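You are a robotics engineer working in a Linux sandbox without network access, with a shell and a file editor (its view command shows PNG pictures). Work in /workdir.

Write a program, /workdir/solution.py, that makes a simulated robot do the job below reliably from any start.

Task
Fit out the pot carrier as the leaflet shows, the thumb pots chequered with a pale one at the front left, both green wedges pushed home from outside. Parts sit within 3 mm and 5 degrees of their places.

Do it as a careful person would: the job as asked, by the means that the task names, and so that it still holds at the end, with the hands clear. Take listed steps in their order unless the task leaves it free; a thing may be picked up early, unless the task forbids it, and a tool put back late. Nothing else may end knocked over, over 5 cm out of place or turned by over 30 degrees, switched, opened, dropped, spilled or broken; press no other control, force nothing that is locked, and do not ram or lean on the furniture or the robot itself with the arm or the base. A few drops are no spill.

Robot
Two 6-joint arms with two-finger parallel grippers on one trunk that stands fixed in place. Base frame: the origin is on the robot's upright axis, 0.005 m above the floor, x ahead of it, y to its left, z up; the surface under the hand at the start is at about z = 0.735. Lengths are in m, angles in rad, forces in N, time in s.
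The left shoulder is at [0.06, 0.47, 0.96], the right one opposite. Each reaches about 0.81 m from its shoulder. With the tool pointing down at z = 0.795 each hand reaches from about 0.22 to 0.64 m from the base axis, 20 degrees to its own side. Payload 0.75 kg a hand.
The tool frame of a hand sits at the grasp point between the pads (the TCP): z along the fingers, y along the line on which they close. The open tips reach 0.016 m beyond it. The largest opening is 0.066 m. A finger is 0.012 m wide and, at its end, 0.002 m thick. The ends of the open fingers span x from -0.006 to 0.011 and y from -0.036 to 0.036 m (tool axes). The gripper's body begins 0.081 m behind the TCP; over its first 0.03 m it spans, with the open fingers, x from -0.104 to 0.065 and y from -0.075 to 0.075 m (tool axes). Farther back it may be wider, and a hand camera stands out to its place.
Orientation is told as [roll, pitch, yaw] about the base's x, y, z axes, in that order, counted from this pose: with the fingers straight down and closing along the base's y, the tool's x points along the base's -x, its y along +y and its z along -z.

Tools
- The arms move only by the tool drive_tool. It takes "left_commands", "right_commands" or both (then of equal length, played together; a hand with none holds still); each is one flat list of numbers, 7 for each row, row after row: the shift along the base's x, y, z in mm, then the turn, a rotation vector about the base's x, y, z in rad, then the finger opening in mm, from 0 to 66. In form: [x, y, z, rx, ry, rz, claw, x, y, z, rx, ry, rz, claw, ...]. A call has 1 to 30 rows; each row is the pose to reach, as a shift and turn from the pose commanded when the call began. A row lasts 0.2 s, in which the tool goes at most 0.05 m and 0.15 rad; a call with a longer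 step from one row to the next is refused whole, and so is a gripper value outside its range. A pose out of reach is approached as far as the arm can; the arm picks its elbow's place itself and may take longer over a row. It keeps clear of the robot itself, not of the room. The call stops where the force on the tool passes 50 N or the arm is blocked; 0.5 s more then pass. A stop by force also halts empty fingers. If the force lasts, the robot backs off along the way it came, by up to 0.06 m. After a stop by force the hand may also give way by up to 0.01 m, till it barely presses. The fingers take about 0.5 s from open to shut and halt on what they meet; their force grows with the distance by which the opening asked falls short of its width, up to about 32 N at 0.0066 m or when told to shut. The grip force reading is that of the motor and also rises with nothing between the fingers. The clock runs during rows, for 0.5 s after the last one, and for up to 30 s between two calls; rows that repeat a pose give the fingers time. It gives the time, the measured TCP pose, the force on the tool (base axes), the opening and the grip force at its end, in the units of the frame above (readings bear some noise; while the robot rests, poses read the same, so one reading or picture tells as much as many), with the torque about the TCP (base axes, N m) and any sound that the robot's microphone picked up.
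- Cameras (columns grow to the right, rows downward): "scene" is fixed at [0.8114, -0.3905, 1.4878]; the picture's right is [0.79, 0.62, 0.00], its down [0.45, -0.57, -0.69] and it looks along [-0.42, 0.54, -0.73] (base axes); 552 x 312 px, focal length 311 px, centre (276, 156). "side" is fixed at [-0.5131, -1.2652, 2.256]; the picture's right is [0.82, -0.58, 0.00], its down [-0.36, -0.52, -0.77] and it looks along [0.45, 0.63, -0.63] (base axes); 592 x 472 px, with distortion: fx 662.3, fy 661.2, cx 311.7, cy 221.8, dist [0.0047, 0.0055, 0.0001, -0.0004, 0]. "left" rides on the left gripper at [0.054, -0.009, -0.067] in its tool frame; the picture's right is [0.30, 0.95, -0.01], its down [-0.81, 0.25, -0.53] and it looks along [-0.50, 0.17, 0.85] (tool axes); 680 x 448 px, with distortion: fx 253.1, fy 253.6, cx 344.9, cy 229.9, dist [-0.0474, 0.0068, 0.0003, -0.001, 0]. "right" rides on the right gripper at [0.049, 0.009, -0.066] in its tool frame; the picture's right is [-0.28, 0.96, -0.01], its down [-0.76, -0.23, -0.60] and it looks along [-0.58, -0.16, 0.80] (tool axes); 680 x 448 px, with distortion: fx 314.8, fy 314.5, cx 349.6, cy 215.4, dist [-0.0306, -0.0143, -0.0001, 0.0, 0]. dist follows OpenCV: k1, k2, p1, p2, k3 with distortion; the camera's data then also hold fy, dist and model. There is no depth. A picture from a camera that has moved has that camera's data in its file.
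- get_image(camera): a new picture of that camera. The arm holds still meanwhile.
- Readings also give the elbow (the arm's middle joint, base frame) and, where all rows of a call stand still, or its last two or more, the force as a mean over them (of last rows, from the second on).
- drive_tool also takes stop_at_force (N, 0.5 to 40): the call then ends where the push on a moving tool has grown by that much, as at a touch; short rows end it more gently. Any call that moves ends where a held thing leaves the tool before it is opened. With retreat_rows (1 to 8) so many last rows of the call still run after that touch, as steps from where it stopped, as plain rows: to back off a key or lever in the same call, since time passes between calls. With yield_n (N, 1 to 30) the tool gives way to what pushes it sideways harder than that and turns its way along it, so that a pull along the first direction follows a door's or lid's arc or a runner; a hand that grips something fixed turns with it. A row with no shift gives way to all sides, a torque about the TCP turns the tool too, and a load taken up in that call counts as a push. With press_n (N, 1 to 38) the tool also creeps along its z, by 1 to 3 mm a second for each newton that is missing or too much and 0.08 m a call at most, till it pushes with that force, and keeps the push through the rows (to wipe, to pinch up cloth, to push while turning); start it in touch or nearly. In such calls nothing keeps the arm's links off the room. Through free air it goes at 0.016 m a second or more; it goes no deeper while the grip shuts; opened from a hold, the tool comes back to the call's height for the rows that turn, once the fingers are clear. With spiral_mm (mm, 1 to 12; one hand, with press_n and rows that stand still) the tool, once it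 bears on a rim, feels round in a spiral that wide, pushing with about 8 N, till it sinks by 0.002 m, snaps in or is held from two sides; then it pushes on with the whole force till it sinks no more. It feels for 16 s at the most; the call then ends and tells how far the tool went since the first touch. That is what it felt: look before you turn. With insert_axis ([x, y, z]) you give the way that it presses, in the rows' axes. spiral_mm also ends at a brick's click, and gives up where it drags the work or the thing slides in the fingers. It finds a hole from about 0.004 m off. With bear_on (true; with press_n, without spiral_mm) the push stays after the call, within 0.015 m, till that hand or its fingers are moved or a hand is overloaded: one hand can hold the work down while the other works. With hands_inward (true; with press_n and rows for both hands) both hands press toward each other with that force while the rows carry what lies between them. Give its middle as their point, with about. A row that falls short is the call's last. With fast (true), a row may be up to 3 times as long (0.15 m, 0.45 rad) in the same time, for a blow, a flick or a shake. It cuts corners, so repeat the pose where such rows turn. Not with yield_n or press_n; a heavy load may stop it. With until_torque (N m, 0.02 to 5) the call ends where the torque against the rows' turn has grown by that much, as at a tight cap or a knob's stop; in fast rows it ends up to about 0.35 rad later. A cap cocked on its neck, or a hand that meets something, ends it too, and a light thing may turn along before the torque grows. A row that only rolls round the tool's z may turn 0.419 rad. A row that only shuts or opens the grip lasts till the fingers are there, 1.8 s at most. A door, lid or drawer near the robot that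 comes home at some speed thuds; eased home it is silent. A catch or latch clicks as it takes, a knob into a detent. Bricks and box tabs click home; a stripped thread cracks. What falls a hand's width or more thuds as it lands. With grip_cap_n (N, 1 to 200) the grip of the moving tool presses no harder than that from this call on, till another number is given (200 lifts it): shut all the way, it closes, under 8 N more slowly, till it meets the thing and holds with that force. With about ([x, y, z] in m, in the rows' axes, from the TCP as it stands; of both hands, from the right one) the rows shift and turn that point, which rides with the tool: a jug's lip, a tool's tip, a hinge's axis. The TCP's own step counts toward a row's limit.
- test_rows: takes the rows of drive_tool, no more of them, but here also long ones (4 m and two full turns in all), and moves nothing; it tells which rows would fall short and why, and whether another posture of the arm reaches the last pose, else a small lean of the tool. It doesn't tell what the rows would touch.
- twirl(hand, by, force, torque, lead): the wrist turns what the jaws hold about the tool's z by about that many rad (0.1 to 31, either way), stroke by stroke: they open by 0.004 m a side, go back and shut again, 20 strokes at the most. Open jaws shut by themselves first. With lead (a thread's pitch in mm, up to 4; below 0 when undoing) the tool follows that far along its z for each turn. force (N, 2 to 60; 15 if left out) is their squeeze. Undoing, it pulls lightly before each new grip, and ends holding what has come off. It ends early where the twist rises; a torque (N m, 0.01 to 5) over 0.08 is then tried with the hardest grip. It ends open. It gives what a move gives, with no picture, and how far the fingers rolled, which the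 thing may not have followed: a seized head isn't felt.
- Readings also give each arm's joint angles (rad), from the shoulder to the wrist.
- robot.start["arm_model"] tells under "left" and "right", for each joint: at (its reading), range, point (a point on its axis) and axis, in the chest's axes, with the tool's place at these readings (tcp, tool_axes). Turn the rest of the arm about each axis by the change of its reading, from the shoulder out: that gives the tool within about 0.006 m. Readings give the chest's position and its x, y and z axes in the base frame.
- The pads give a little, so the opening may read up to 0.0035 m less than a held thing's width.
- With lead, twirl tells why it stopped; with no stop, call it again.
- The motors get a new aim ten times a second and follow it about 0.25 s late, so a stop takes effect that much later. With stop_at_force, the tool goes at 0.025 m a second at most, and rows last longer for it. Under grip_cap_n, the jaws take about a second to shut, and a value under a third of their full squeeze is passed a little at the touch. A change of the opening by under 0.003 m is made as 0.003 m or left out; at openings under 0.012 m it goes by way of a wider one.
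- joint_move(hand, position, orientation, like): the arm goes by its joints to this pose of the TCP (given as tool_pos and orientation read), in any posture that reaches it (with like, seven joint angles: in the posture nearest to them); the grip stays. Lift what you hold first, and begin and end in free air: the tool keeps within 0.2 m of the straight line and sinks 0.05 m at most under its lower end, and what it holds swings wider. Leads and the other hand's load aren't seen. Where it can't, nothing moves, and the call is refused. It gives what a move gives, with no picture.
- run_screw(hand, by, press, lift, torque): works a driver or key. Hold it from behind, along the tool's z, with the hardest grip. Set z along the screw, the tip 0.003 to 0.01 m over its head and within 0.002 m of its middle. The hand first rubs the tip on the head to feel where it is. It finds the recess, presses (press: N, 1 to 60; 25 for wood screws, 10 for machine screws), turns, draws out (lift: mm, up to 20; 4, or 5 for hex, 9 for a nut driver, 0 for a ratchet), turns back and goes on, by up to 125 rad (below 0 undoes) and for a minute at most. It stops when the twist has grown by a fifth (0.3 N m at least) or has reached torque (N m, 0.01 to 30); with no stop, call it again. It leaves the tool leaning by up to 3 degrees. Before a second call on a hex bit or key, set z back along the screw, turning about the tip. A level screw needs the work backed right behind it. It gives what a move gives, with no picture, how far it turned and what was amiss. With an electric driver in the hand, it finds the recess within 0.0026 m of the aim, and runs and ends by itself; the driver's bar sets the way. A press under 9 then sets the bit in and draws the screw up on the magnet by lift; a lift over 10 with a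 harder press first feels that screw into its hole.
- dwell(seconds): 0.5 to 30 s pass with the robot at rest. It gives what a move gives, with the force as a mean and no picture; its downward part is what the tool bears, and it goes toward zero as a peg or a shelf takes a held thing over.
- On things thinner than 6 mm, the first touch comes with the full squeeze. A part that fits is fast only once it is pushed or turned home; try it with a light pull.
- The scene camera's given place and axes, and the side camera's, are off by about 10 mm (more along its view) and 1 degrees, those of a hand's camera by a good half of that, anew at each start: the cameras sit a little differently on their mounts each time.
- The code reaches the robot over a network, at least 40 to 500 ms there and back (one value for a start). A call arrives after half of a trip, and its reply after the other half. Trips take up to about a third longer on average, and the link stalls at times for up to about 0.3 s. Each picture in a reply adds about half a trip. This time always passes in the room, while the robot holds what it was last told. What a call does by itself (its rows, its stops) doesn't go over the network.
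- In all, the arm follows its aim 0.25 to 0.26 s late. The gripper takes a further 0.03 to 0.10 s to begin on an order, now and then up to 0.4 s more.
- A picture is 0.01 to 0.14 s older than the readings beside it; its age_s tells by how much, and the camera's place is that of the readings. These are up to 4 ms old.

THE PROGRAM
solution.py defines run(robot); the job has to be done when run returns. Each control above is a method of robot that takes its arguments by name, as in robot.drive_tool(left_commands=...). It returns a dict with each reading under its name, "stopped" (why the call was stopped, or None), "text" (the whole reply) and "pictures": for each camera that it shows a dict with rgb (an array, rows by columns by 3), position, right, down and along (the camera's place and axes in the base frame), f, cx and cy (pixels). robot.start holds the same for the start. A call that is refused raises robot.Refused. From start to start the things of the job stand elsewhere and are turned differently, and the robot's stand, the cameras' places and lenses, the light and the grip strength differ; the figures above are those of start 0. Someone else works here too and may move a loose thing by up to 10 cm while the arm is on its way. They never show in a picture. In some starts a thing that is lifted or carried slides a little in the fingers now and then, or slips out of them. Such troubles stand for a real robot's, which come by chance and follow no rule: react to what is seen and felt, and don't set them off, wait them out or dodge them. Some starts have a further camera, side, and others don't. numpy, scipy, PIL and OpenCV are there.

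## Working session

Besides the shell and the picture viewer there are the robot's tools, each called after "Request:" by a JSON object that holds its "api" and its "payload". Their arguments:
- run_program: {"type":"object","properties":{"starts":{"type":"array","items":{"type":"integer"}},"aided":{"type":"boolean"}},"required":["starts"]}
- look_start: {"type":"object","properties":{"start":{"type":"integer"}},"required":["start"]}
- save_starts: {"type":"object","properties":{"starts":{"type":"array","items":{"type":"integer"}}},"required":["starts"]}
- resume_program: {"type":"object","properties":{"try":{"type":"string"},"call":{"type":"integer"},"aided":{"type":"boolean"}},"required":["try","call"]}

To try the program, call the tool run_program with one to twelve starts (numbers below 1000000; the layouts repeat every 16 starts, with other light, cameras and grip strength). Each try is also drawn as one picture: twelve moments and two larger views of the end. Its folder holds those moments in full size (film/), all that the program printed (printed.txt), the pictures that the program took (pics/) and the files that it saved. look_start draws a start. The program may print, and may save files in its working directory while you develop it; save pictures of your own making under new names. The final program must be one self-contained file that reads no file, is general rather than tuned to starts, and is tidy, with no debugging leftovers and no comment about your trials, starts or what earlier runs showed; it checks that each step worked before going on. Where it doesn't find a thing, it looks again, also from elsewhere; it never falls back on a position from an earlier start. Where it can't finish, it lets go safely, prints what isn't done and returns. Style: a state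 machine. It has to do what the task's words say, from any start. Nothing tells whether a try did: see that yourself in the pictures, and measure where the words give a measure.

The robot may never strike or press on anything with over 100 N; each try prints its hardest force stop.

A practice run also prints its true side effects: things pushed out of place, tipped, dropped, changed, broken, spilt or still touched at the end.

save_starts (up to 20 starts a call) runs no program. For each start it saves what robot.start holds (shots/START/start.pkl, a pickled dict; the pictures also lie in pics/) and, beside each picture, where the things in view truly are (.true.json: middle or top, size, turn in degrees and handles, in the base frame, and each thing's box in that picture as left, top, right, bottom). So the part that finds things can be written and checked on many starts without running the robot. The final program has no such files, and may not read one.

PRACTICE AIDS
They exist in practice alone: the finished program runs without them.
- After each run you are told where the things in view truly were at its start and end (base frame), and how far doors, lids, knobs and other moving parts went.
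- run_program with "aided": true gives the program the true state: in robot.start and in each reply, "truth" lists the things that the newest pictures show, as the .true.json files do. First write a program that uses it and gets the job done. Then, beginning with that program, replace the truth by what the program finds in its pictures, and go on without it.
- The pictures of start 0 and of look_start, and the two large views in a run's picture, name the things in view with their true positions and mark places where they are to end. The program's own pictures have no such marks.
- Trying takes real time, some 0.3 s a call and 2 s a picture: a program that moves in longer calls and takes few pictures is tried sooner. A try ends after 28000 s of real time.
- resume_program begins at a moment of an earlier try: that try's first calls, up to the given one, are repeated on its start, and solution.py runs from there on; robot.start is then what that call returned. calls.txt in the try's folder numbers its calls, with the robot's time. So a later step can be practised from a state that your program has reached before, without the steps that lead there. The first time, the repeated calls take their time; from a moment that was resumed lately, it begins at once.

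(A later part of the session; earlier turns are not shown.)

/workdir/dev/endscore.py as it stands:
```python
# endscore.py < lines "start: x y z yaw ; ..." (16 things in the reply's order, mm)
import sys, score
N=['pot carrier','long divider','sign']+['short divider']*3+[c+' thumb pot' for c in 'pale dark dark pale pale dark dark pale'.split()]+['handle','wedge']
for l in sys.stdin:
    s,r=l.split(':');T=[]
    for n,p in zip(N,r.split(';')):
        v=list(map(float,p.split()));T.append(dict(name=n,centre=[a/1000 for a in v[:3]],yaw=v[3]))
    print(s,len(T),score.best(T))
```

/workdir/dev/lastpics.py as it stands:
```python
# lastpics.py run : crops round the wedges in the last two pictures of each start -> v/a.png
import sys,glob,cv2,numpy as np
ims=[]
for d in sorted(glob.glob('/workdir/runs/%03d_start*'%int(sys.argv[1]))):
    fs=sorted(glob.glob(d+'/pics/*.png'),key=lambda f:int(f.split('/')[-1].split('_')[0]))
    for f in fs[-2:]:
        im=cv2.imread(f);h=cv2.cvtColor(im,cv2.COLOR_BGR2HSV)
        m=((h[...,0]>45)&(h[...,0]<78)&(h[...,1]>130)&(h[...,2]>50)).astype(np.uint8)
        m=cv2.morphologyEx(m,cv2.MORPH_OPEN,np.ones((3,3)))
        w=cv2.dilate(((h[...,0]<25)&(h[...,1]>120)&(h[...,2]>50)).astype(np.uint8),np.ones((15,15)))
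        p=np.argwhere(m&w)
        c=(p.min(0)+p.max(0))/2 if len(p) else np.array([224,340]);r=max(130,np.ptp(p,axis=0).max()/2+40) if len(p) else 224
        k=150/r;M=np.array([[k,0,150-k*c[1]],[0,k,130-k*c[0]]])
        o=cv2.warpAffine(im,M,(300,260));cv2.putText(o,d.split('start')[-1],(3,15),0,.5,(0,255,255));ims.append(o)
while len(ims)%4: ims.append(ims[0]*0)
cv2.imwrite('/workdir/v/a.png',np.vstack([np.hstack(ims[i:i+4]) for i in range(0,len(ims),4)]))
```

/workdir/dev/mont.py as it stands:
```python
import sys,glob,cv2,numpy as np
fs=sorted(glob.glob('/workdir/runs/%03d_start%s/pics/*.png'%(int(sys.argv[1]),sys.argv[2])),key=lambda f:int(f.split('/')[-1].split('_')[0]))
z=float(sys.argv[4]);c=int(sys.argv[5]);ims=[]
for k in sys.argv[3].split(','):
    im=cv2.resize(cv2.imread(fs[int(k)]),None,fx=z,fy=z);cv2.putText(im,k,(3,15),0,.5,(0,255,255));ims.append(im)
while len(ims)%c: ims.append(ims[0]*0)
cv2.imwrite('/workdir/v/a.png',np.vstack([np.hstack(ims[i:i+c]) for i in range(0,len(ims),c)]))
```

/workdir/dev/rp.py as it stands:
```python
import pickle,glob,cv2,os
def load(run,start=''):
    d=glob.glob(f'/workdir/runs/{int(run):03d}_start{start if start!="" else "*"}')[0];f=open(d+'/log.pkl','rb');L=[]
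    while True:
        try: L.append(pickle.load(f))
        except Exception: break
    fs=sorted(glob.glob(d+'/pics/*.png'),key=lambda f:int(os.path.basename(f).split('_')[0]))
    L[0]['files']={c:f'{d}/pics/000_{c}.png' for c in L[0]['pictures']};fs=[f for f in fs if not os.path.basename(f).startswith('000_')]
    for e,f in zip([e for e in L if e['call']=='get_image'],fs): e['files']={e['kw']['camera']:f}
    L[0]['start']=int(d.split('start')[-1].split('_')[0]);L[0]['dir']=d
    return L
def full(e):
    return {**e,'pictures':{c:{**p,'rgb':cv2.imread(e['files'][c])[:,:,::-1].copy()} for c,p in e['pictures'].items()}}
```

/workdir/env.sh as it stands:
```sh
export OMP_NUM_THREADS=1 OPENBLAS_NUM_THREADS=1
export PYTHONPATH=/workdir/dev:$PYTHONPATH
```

View /workdir/v/a.png

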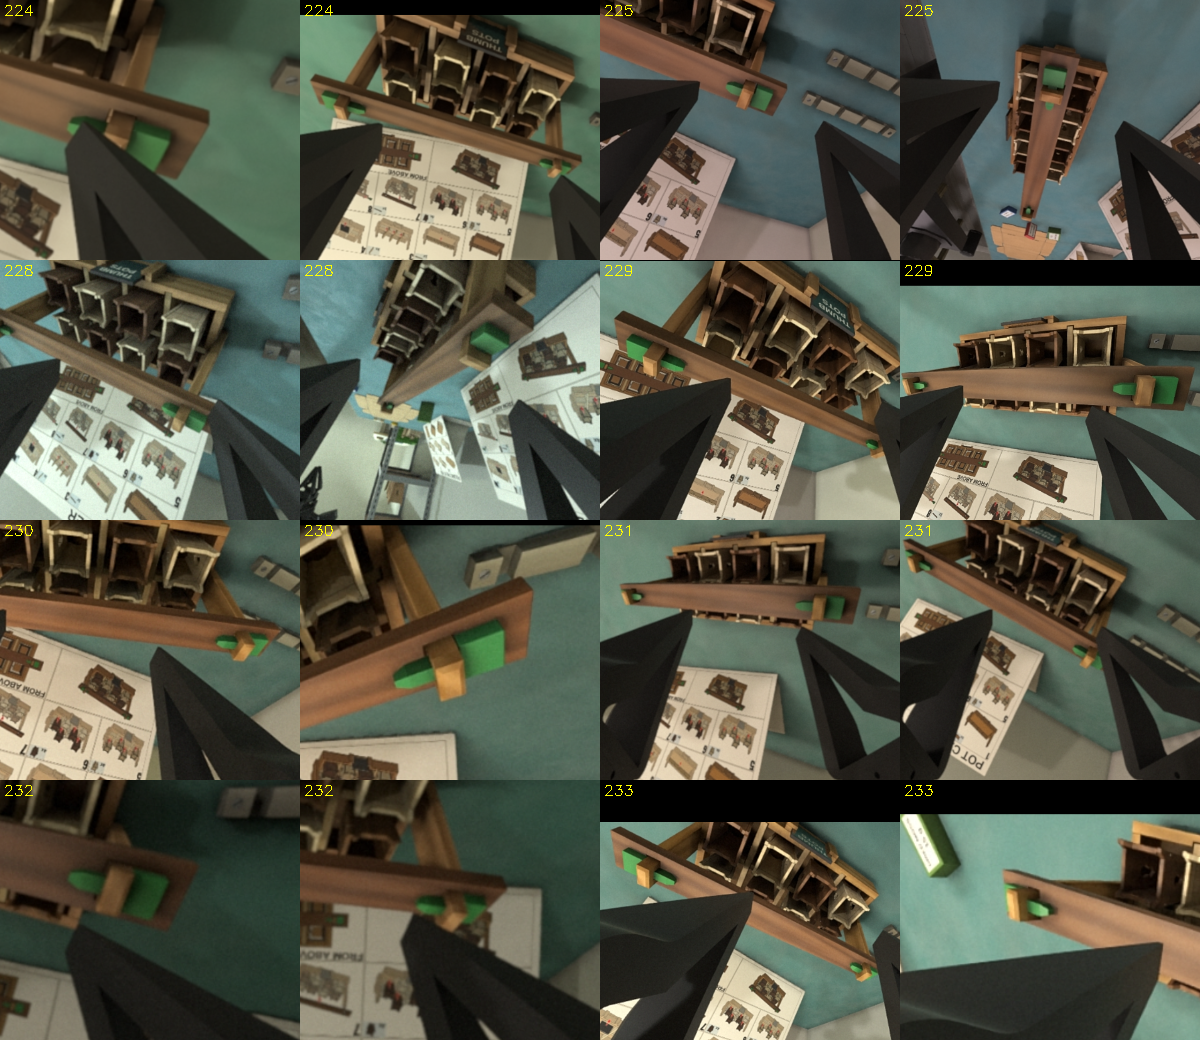

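Request:
{"api": "run_program", "payload": {"starts": [226,227,234,235,236,237,238,239], "aided": false}}

```text
start 226: the program ran to its end; ended at 1370 s after 670 calls; force stops 0; side effects: none; picture: runs/036_start226/film.png
truly, at the start (base frame, m): pot carrier middle [0.471, 0.221, 0.825], turned -118.0 degrees; long divider middle [0.45, 0.425, 0.767], turned -7.0 degrees; black sign middle [0.294, 0.512, 0.78], turned -97.0 degrees; short divider middle [0.393, 0.476, 0.766], turned 176.0 degrees; short divider middle [0.615, 0.488, 0.763], turned -145.0 degrees; short divider middle [0.381, 0.587, 0.763], turned 114.0 degrees; pale thumb pot middle [0.554, -0.124, 0.782], turned -104.0 degrees; dark thumb pot middle [0.244, -0.094, 0.782], turned -140.0 degrees; dark thumb pot middle [0.347, -0.032, 0.782], turned -96.0 degrees; pale thumb pot middle [0.327, -0.11, 0.782], turned 168.0 degrees; pale thumb pot middle [0.409, -0.037, 0.782], turned -98.0 degrees; dark thumb pot middle [0.351, 0.036, 0.782], turned -110.0 degrees; dark thumb pot middle [0.246, 0.006, 0.782], turned -74.0 degrees; pale thumb pot middle [0.517, 0.051, 0.782], turned -83.0 degrees; carrier handle middle [0.325, 0.226, 0.754], turned -99.0 degrees; locking wedge middle [0.267, 0.285, 0.753], turned -94.0 degrees
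truly, at the end (base frame, m): pot carrier middle [0.479, 0.209, 0.825], turned -116.0 degrees; long divider middle [0.483, 0.207, 0.771], turned 65.0 degrees; black sign middle [0.314, 0.026, 0.75], turned 1.0 degrees; short divider middle [0.51, 0.262, 0.771], turned 154.0 degrees; short divider middle [0.484, 0.207, 0.771], turned 154.0 degrees; short divider middle [0.457, 0.152, 0.771], turned 154.0 degrees; pale thumb pot middle [0.466, 0.112, 0.79], turned -113.0 degrees; dark thumb pot middle [0.415, 0.139, 0.79], turned -114.0 degrees; dark thumb pot middle [0.552, 0.275, 0.79], turned 67.0 degrees; pale thumb pot middle [0.522, 0.222, 0.79], turned -115.0 degrees; pale thumb pot middle [0.497, 0.302, 0.79], turned 65.0 degrees; dark thumb pot middle [0.496, 0.166, 0.79], turned 66.0 degrees; dark thumb pot middle [0.471, 0.248, 0.79], turned -113.0 degrees; pale thumb pot middle [0.443, 0.193, 0.79], turned 64.0 degrees; carrier handle middle [0.325, 0.226, 0.754], turned -99.0 degrees; locking wedge middle [0.267, 0.285, 0.753], turned -94.0 degrees
enter: the sign has slid in the fingers
grip: the pot has moved
approach: the pot is no longer where it was
lift: the pot can't be seen against the carrier
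There is no way left to fit the sign.
Not done: sign, pale pot 4 at the back, dark pot 1 at the back, handle, left wedge, right wedge

start 227: the program ran to its end; ended at 1413 s after 836 calls; force stops 0; side effects: none; picture: runs/036_start227/film.png
truly, at the start (base frame, m): pot carrier middle [0.5, 0.206, 0.815], turned 77.0 degrees; long divider middle [0.456, 0.4, 0.756], turned -7.0 degrees; black sign middle [0.3, 0.487, 0.769], turned -97.0 degrees; short divider middle [0.461, 0.445, 0.756], turned -7.0 degrees; short divider middle [0.532, 0.526, 0.752], turned -95.0 degrees; short divider middle [0.348, 0.59, 0.752], turned 60.0 degrees; pale thumb pot middle [0.278, -0.003, 0.771], turned -102.0 degrees; dark thumb pot middle [0.242, -0.129, 0.771], turned -70.0 degrees; dark thumb pot middle [0.354, -0.117, 0.771], turned 132.0 degrees; pale thumb pot middle [0.52, -0.094, 0.771], turned -116.0 degrees; pale thumb pot middle [0.416, 0.02, 0.771], turned -85.0 degrees; dark thumb pot middle [0.438, -0.108, 0.771], turned -112.0 degrees; dark thumb pot middle [0.354, -0.018, 0.771], turned -102.0 degrees; pale thumb pot middle [0.515, -0.178, 0.771], turned -109.0 degrees; carrier handle middle [0.356, 0.206, 0.743], turned -107.0 degrees; locking wedge middle [0.289, 0.331, 0.741], turned -84.0 degrees
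truly, at the end (base frame, m): pot carrier middle [0.503, 0.202, 0.815], turned 77.0 degrees; long divider middle [0.499, 0.203, 0.76], turned -103.0 degrees; black sign middle [0.567, 0.187, 0.773], turned 77.0 degrees; short divider middle [0.498, 0.203, 0.76], turned -13.0 degrees; short divider middle [0.513, 0.263, 0.76], turned 167.0 degrees; short divider middle [0.484, 0.143, 0.76], turned -13.0 degrees; pale thumb pot middle [0.508, 0.106, 0.779], turned -104.0 degrees; dark thumb pot middle [0.523, 0.166, 0.779], turned -103.0 degrees; dark thumb pot middle [0.475, 0.239, 0.779], turned -103.0 degrees; pale thumb pot middle [0.488, 0.299, 0.779], turned -105.0 degrees; pale thumb pot middle [0.462, 0.18, 0.779], turned -103.0 degrees; dark thumb pot middle [0.55, 0.286, 0.779], turned -104.0 degrees; dark thumb pot middle [0.447, 0.12, 0.779], turned -103.0 degrees; pale thumb pot middle [0.536, 0.226, 0.779], turned 76.0 degrees; carrier handle middle [0.498, 0.203, 0.867], turned -103.0 degrees; locking wedge middle [0.468, 0.073, 0.878], turned 77.0 degrees
The pot carrier is fitted out.

start 234: the program ran to its end; ended at 1246 s after 776 calls; force stops 0; side effects: none; picture: runs/036_start234/film.png
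truly, at the start (base frame, m): pot carrier middle [0.489, 0.146, 0.826], turned -85.0 degrees; long divider middle [0.425, 0.364, 0.768], turned 2.0 degrees; black sign middle [0.258, 0.428, 0.78], turned -88.0 degrees; short divider middle [0.429, 0.487, 0.764], turned -81.0 degrees; short divider middle [0.29, 0.561, 0.764], turned 34.0 degrees; short divider middle [0.539, 0.303, 0.764], turned 175.0 degrees; pale thumb pot middle [0.446, -0.215, 0.783], turned -73.0 degrees; dark thumb pot middle [0.319, -0.152, 0.783], turned -69.0 degrees; dark thumb pot middle [0.524, -0.035, 0.783], turned 6.0 degrees; pale thumb pot middle [0.345, -0.087, 0.783], turned -131.0 degrees; pale thumb pot middle [0.445, -0.073, 0.783], turned -69.0 degrees; dark thumb pot middle [0.274, -0.075, 0.783], turned -99.0 degrees; dark thumb pot middle [0.407, -0.137, 0.783], turned -125.0 degrees; pale thumb pot middle [0.634, -0.118, 0.783], turned -45.0 degrees; carrier handle middle [0.323, 0.157, 0.755], turned -86.0 degrees; locking wedge middle [0.264, 0.176, 0.753], turned -121.0 degrees
truly, at the end (base frame, m): pot carrier middle [0.491, 0.139, 0.826], turned -84.0 degrees; long divider middle [0.496, 0.14, 0.772], turned -84.0 degrees; black sign middle [0.427, 0.132, 0.784], turned -84.0 degrees; short divider middle [0.496, 0.139, 0.772], turned 6.0 degrees; short divider middle [0.491, 0.2, 0.772], turned 6.0 degrees; short divider middle [0.502, 0.078, 0.772], turned 6.0 degrees; pale thumb pot middle [0.525, 0.172, 0.791], turned 95.0 degrees; dark thumb pot middle [0.529, 0.112, 0.791], turned -85.0 degrees; dark thumb pot middle [0.476, 0.045, 0.791], turned -84.0 degrees; pale thumb pot middle [0.458, 0.228, 0.791], turned -85.0 degrees; pale thumb pot middle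 [0.469, 0.107, 0.791], turned 94.0 degrees; dark thumb pot middle [0.518, 0.235, 0.791], turned 95.0 degrees; dark thumb pot middle [0.462, 0.166, 0.791], turned -84.0 degrees; pale thumb pot middle [0.535, 0.05, 0.791], turned 95.0 degrees; carrier handle middle [0.496, 0.14, 0.878], turned 96.0 degrees; locking wedge middle [0.508, 0.008, 0.889], turned 96.0 degrees
The pot carrier is fitted out.

start 235: the program ran to its end; ended at 1417 s after 857 calls; force stops 0; side effects: none; picture: runs/036_start235/film.png
truly, at the start (base frame, m): pot carrier middle [0.474, 0.259, 0.828], turned -79.0 degrees; long divider middle [0.416, 0.452, 0.768], turned 6.0 degrees; black sign middle [0.245, 0.502, 0.781], turned -84.0 degrees; short divider middle [0.411, 0.497, 0.768], turned 6.0 degrees; short divider middle [0.578, 0.322, 0.764], turned 104.0 degrees; short divider middle [0.336, 0.616, 0.764], turned -4.0 degrees; pale thumb pot middle [0.544, 0.064, 0.784], turned -27.0 degrees; dark thumb pot middle [0.574, -0.083, 0.784], turned -61.0 degrees; dark thumb pot middle [0.304, -0.049, 0.784], turned -99.0 degrees; pale thumb pot middle [0.424, -0.129, 0.784], turned 177.0 degrees; pale thumb pot middle [0.471, 0.058, 0.784], turned -67.0 degrees; dark thumb pot middle [0.289, 0.102, 0.784], turned -88.0 degrees; dark thumb pot middle [0.39, -0.006, 0.784], turned -63.0 degrees; pale thumb pot middle [0.465, -0.032, 0.784], turned 68.0 degrees; carrier handle middle [0.352, 0.249, 0.755], turned -87.0 degrees; locking wedge middle [0.288, 0.216, 0.754], turned -165.0 degrees
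truly, at the end (base frame, m): pot carrier middle [0.475, 0.255, 0.828], turned -79.0 degrees; long divider middle [0.48, 0.256, 0.772], turned -79.0 degrees; black sign middle [0.411, 0.242, 0.785], turned -78.0 degrees; short divider middle [0.481, 0.256, 0.772], turned 11.0 degrees; short divider middle [0.492, 0.195, 0.772], turned -169.0 degrees; short divider middle [0.468, 0.317, 0.772], turned 11.0 degrees; pale thumb pot middle [0.528, 0.171, 0.792], turned -79.0 degrees; dark thumb pot middle [0.469, 0.159, 0.792], turned -79.0 degrees; dark thumb pot middle [0.492, 0.353, 0.792], turned 100.0 degrees; pale thumb pot middle [0.456, 0.219, 0.792], turned -78.0 degrees; pale thumb pot middle [0.431, 0.341, 0.792], turned -80.0 degrees; dark thumb pot middle [0.444, 0.28, 0.792], turned -79.0 degrees; dark thumb pot middle [0.517, 0.231, 0.792], turned -79.0 degrees; pale thumb pot middle [0.503, 0.293, 0.792], turned 101.0 degrees; carrier handle middle [0.48, 0.256, 0.88], turned -79.0 degrees; locking wedge middle [0.506, 0.125, 0.891], turned 101.0 degrees
carry: the left arm was stopped on its way
recover: the short divider is not in the fingers
enter: the wedge has slid in the fingers
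The pot carrier is fitted out.

start 236: the program ran to its end; ended at 1224 s after 728 calls; force stops 0; side effects: none; picture: runs/036_start236/film.png
truly, at the start (base frame, m): pot carrier middle [0.451, 0.201, 0.827], turned -80.0 degrees; long divider middle [0.429, 0.41, 0.768], turned -1.0 degrees; black sign middle [0.266, 0.482, 0.781], turned -91.0 degrees; short divider middle [0.548, 0.467, 0.764], turned 138.0 degrees; short divider middle [0.32, 0.605, 0.764], turned 155.0 degrees; short divider middle [0.433, 0.545, 0.768], turned -1.0 degrees; pale thumb pot middle [0.44, -0.147, 0.784], turned -76.0 degrees; dark thumb pot middle [0.303, -0.026, 0.784], turned -147.0 degrees; dark thumb pot middle [0.448, 0.007, 0.784], turned -108.0 degrees; pale thumb pot middle [0.369, -0.02, 0.784], turned -81.0 degrees; pale thumb pot middle [0.376, -0.117, 0.784], turned 66.0 degrees; dark thumb pot middle [0.535, -0.048, 0.784], turned -103.0 degrees; dark thumb pot middle [0.664, -0.114, 0.784], turned -105.0 degrees; pale thumb pot middle [0.282, -0.139, 0.784], turned -161.0 degrees; carrier handle middle [0.325, 0.219, 0.755], turned -93.0 degrees; locking wedge middle [0.251, 0.282, 0.754], turned 68.0 degrees
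truly, at the end (base frame, m): pot carrier middle [0.453, 0.196, 0.827], turned -80.0 degrees; long divider middle [0.457, 0.196, 0.772], turned -80.0 degrees; black sign middle [0.388, 0.184, 0.785], turned 100.0 degrees; short divider middle [0.457, 0.196, 0.772], turned -170.0 degrees; short divider middle [0.467, 0.135, 0.772], turned 10.0 degrees; short divider middle [0.447, 0.257, 0.772], turned 10.0 degrees; pale thumb pot middle [0.502, 0.111, 0.791], turned -80.0 degrees; dark thumb pot middle [0.472, 0.293, 0.791], turned 99.0 degrees; dark thumb pot middle [0.422, 0.222, 0.791], turned 100.0 degrees; pale thumb pot middle [0.411, 0.282, 0.791], turned 100.0 degrees; pale thumb pot middle [0.433, 0.16, 0.791], turned 99.0 degrees; dark thumb pot middle [0.493, 0.17, 0.791], turned -81.0 degrees; dark thumb pot middle [0.443, 0.099, 0.791], turned -81.0 degrees; pale thumb pot middle [0.484, 0.231, 0.791], turned -80.0 degrees; carrier handle middle [0.458, 0.197, 0.88], turned -80.0 degrees; locking wedge middle [0.48, 0.065, 0.89], turned 100.0 degrees
grip: the pot has moved
The pot carrier is fitted out.

start 237: the program ran to its end; ended at 1165 s after 722 calls; force stops 0; side effects: none; picture: runs/036_start237/film.png
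truly, at the start (base frame, m): pot carrier middle [0.442, 0.177, 0.823], turned -90.0 degrees; long divider middle [0.44, 0.575, 0.761], turned 8.0 degrees; black sign middle [0.273, 0.483, 0.777], turned -94.0 degrees; short divider middle [0.287, 0.319, 0.761], turned -98.0 degrees; short divider middle [0.577, 0.341, 0.761], turned 107.0 degrees; short divider middle [0.443, 0.538, 0.765], turned -4.0 degrees; pale thumb pot middle [0.326, -0.1, 0.78], turned -6.0 degrees; dark thumb pot middle [0.265, -0.158, 0.78], turned -100.0 degrees; dark thumb pot middle [0.286, -0.044, 0.78], turned -75.0 degrees; pale thumb pot middle [0.356, -0.017, 0.78], turned -100.0 degrees; pale thumb pot middle [0.441, -0.055, 0.78], turned 15.0 degrees; dark thumb pot middle [0.569, 0.013, 0.78], turned -118.0 degrees; dark thumb pot middle [0.54, -0.133, 0.78], turned -80.0 degrees; pale thumb pot middle [0.515, -0.065, 0.78], turned -78.0 degrees; carrier handle middle [0.328, 0.212, 0.752], turned -93.0 degrees; locking wedge middle [0.269, 0.219, 0.751], turned -120.0 degrees
truly, at the end (base frame, m): pot carrier middle [0.444, 0.172, 0.823], turned -89.0 degrees; long divider middle [0.448, 0.172, 0.769], turned -89.0 degrees; black sign middle [0.38, 0.171, 0.781], turned 91.0 degrees; short divider middle [0.448, 0.231, 0.769], turned 1.0 degrees; short divider middle [0.449, 0.171, 0.769], turned -179.0 degrees; short divider middle [0.45, 0.111, 0.769], turned -179.0 degrees; pale thumb pot middle [0.479, 0.203, 0.787], turned 90.0 degrees; dark thumb pot middle [0.418, 0.201, 0.787], turned 90.0 degrees; dark thumb pot middle [0.478, 0.262, 0.787], turned 91.0 degrees; pale thumb pot middle [0.418, 0.262, 0.787], turned 91.0 degrees; pale thumb pot middle [0.418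, 0.14, 0.787], turned 91.0 degrees; dark thumb pot middle [0.419, 0.08, 0.787], turned -90.0 degrees; dark thumb pot middle [0.479, 0.141, 0.787], turned -90.0 degrees; pale thumb pot middle [0.479, 0.081, 0.787], turned -89.0 degrees; carrier handle middle [0.449, 0.171, 0.874], turned -89.0 degrees; locking wedge middle [0.45, 0.041, 0.884], turned 90.0 degrees
enter: the wedge has slid in the fingers
The pot carrier is fitted out.

start 238: the program ran to its end; ended at 1301 s after 725 calls; force stops 0; side effects: none; picture: runs/036_start238/film.png
truly, at the start (base frame, m): pot carrier middle [0.506, 0.183, 0.82], turned -80.0 degrees; long divider middle [0.435, 0.436, 0.762], turned 4.0 degrees; black sign middle [0.267, 0.493, 0.774], turned -86.0 degrees; short divider middle [0.575, 0.439, 0.758], turned 88.0 degrees; short divider middle [0.574, 0.571, 0.758], turned 64.0 degrees; short divider middle [0.374, 0.597, 0.758], turned -126.0 degrees; pale thumb pot middle [0.424, 0.03, 0.777], turned -60.0 degrees; dark thumb pot middle [0.302, 0.068, 0.777], turned 114.0 degrees; dark thumb pot middle [0.647, -0.01, 0.777], turned -95.0 degrees; pale thumb pot middle [0.572, -0.137, 0.777], turned -93.0 degrees; pale thumb pot middle [0.425, -0.076, 0.777], turned -73.0 degrees; dark thumb pot middle [0.491, -0.061, 0.777], turned -109.0 degrees; dark thumb pot middle [0.314, -0.116, 0.777], turned -78.0 degrees; pale thumb pot middle [0.501, 0.0, 0.777], turned -102.0 degrees; carrier handle middle [0.359, 0.226, 0.749], turned -86.0 degrees; locking wedge middle [0.293, 0.253, 0.748], turned -154.0 degrees
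truly, at the end (base frame, m): pot carrier middle [0.521, 0.154, 0.82], turned -95.0 degrees; long divider middle [0.525, 0.154, 0.766], turned -95.0 degrees; black sign middle [0.457, 0.16, 0.778], turned 85.0 degrees; short divider middle [0.525, 0.154, 0.766], turned -5.0 degrees; short divider middle [0.531, 0.214, 0.766], turned -5.0 degrees; short divider middle [0.52, 0.093, 0.766], turned 175.0 degrees; pale thumb pot middle [0.505, 0.246, 0.784], turned 84.0 degrees; dark thumb pot middle [0.498, 0.186, 0.784], turned 85.0 degrees; dark thumb pot middle [0.486, 0.066, 0.784], turned -96.0 degrees; pale thumb pot middle [0.547, 0.061, 0.784], turned -95.0 degrees; pale thumb pot middle [0.493, 0.126, 0.784], turned -96.0 degrees; dark thumb pot middle [0.551, 0.121, 0.784], turned -96.0 degrees; dark thumb pot middle [0.565, 0.24, 0.784], turned 85.0 degrees; pale thumb pot middle [0.558, 0.182, 0.784], turned -96.0 degrees; carrier handle middle [0.525, 0.155, 0.871], turned -96.0 degrees; locking wedge middle [0.513, 0.024, 0.881], turned 83.0 degrees
The pot carrier is fitted out.

start 239: the program ran to its end; ended at 1775 s after 903 calls; force stops 0; side effects: none; picture: runs/036_start239/film.png
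truly, at the start (base frame, m): pot carrier middle [0.452, 0.135, 0.816], turned -94.0 degrees; long divider middle [0.574, 0.419, 0.757], turned -110.0 degrees; black sign middle [0.305, 0.464, 0.773], turned -96.0 degrees; short divider middle [0.566, 0.122, 0.757], turned -93.0 degrees; short divider middle [0.266, 0.255, 0.757], turned -100.0 degrees; short divider middle [0.352, 0.571, 0.757], turned 128.0 degrees; pale thumb pot middle [0.261, -0.087, 0.775], turned -114.0 degrees; dark thumb pot middle [0.422, -0.135, 0.775], turned -149.0 degrees; dark thumb pot middle [0.398, -0.075, 0.775], turned -152.0 degrees; pale thumb pot middle [0.336, -0.154, 0.775], turned -95.0 degrees; pale thumb pot middle [0.474, -0.054, 0.775], turned -111.0 degrees; dark thumb pot middle [0.245, 0.005, 0.775], turned -96.0 degrees; dark thumb pot middle [0.533, -0.159, 0.775], turned -87.0 degrees; pale thumb pot middle [0.589, -0.079, 0.775], turned 64.0 degrees; carrier handle middle [0.338, 0.17, 0.749], turned -94.0 degrees; locking wedge middle [0.299, 0.19, 0.747], turned -74.0 degrees
truly, at the end (base frame, m): pot carrier middle [0.453, 0.134, 0.816], turned -92.0 degrees; long divider middle [0.457, 0.134, 0.764], turned 88.0 degrees; black sign middle [0.392, 0.135, 0.776], turned 88.0 degrees; short divider middle [0.455, 0.076, 0.764], turned -2.0 degrees; short divider middle [0.458, 0.133, 0.764], turned -2.0 degrees; short divider middle [0.459, 0.191, 0.764], turned 178.0 degrees; pale thumb pot middle [0.431, 0.22, 0.782], turned 86.0 degrees; dark thumb pot middle [0.429, 0.163, 0.782], turned -92.0 degrees; dark thumb pot middle [0.427, 0.048, 0.782], turned 88.0 degrees; pale thumb pot middle [0.487, 0.162, 0.782], turned 88.0 degrees; pale thumb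 pot middle [0.427, 0.107, 0.782], turned -92.0 degrees; dark thumb pot middle [0.489, 0.219, 0.782], turned 88.0 degrees; dark thumb pot middle [0.486, 0.103, 0.782], turned 88.0 degrees; pale thumb pot middle [0.483, 0.047, 0.782], turned -93.0 degrees; carrier handle middle [0.457, 0.134, 0.865], turned -92.0 degrees; locking wedge middle [0.462, 0.258, 0.874], turned -92.0 degrees
The pot carrier is fitted out.
```

View /workdir/runs/036_start226/film.png

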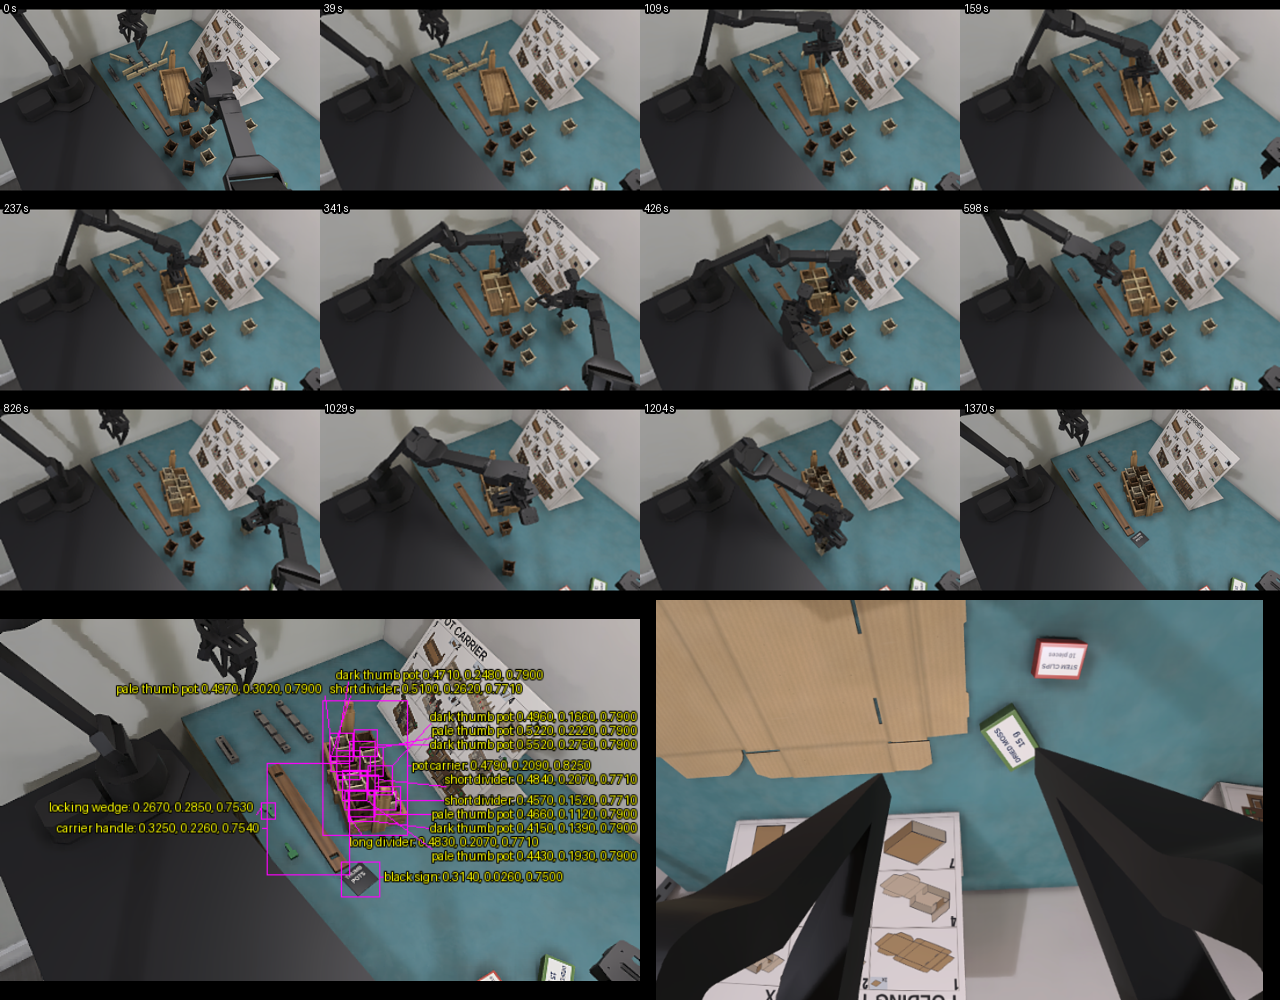

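```bash
cd /workdir; cp -r src dev/src_run036; ls runs/036_start226/pics | wc -l; ls runs/036_start226/pics | head -6; sed -n '1,4p' runs/036_start226/calls.txt | cut -c1-220; cat dev/replay.py | head -50
```

```text
574
000_left.json
000_left.png
000_right.json
000_right.png
000_scene.json
000_scene.png
1 6.6 s drive_tool
2 9.1 s drive_tool
3 9.4 s get_image
4 13.3 s drive_tool
# replay the survey of a recorded try:  survey(run,start) -> (scene, eyes, pictures)
from tr import *
import rp,resource
def survey(run,st,upto=22):
    L=rp.load(run,st);start=rp.full(L[0]);sc=Scene(start);eyes=Eyes(sc,{});P=[]
    with sc.looking_back():
        for name,hand in sc.hands.items():
            p=sc.take_in(hand,start['pictures'][name]);sc.see_fingers(p);hand.table_hue=p.table_hue;P.append(p)
    for e in L[1:upto+1]:
        if e['call']=='drive_tool':
            for n,h in sc.hands.items(): sc.set_reading(h,read_pose(e,n))
        else: c=e['kw']['camera'];P.append(sc.take_in(sc.hands[c],rp.full(e)['pictures'][c]))
    eyes.map_ground(P)
    with sc.looking_back(): find_carrier(sc,P)
    eyes.settle(P);eyes.find_missing(P)
    return sc,eyes,P,L
if __name__=='__main__':
    t=time.time();sc,eyes,P,L=survey(*sys.argv[1:3]);print(len(sc.bodies),'%.0fs'%(time.time()-t),resource.getrusage(0).ru_maxrss//1024,'MB')
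```

```bash
cd /workdir && . env.sh && ls runs/036_start226/pics/*.png | wc -l; python3 dev/mont.py 36 226 $(seq -s, -48 -25) 0.36 6; grep -c get_image runs/036_start226/calls.txt; grep get_image runs/036_start226/calls.txt | tail -48 | awk '{printf "%s@%s ", $1, $2}'; grep -v "drive_tool$\|get_image$" runs/036_start226/calls.txt | tail
```

```text
287
283
555@1100.0 557@1105.8 559@1108.3 564@1120.0 566@1122.0 569@1126.7 572@1134.3 574@1139.0 576@1144.3 578@1149.1 580@1151.6 582@1158.3 584@1166.5 586@1169.0 588@1171.7 590@1178.8 593@1184.5 595@1189.7 597@1192.7 600@1198.8 602@1200.8 604@1204.2 606@1206.2 608@1209.6 610@1211.5 613@1217.4 615@1219.3 618@1223.5 621@1231.0 623@1233.5 625@1236.2 628@1240.7 630@1245.7 632@1248.5 636@1257.3 638@1259.2 644@1273.6 646@1275.6 649@1280.0 652@1285.2 654@1290.1 656@1296.5 658@1303.2 660@1310.6 662@1315.5 664@1320.2 666@1327.5 668@1331.0 
```

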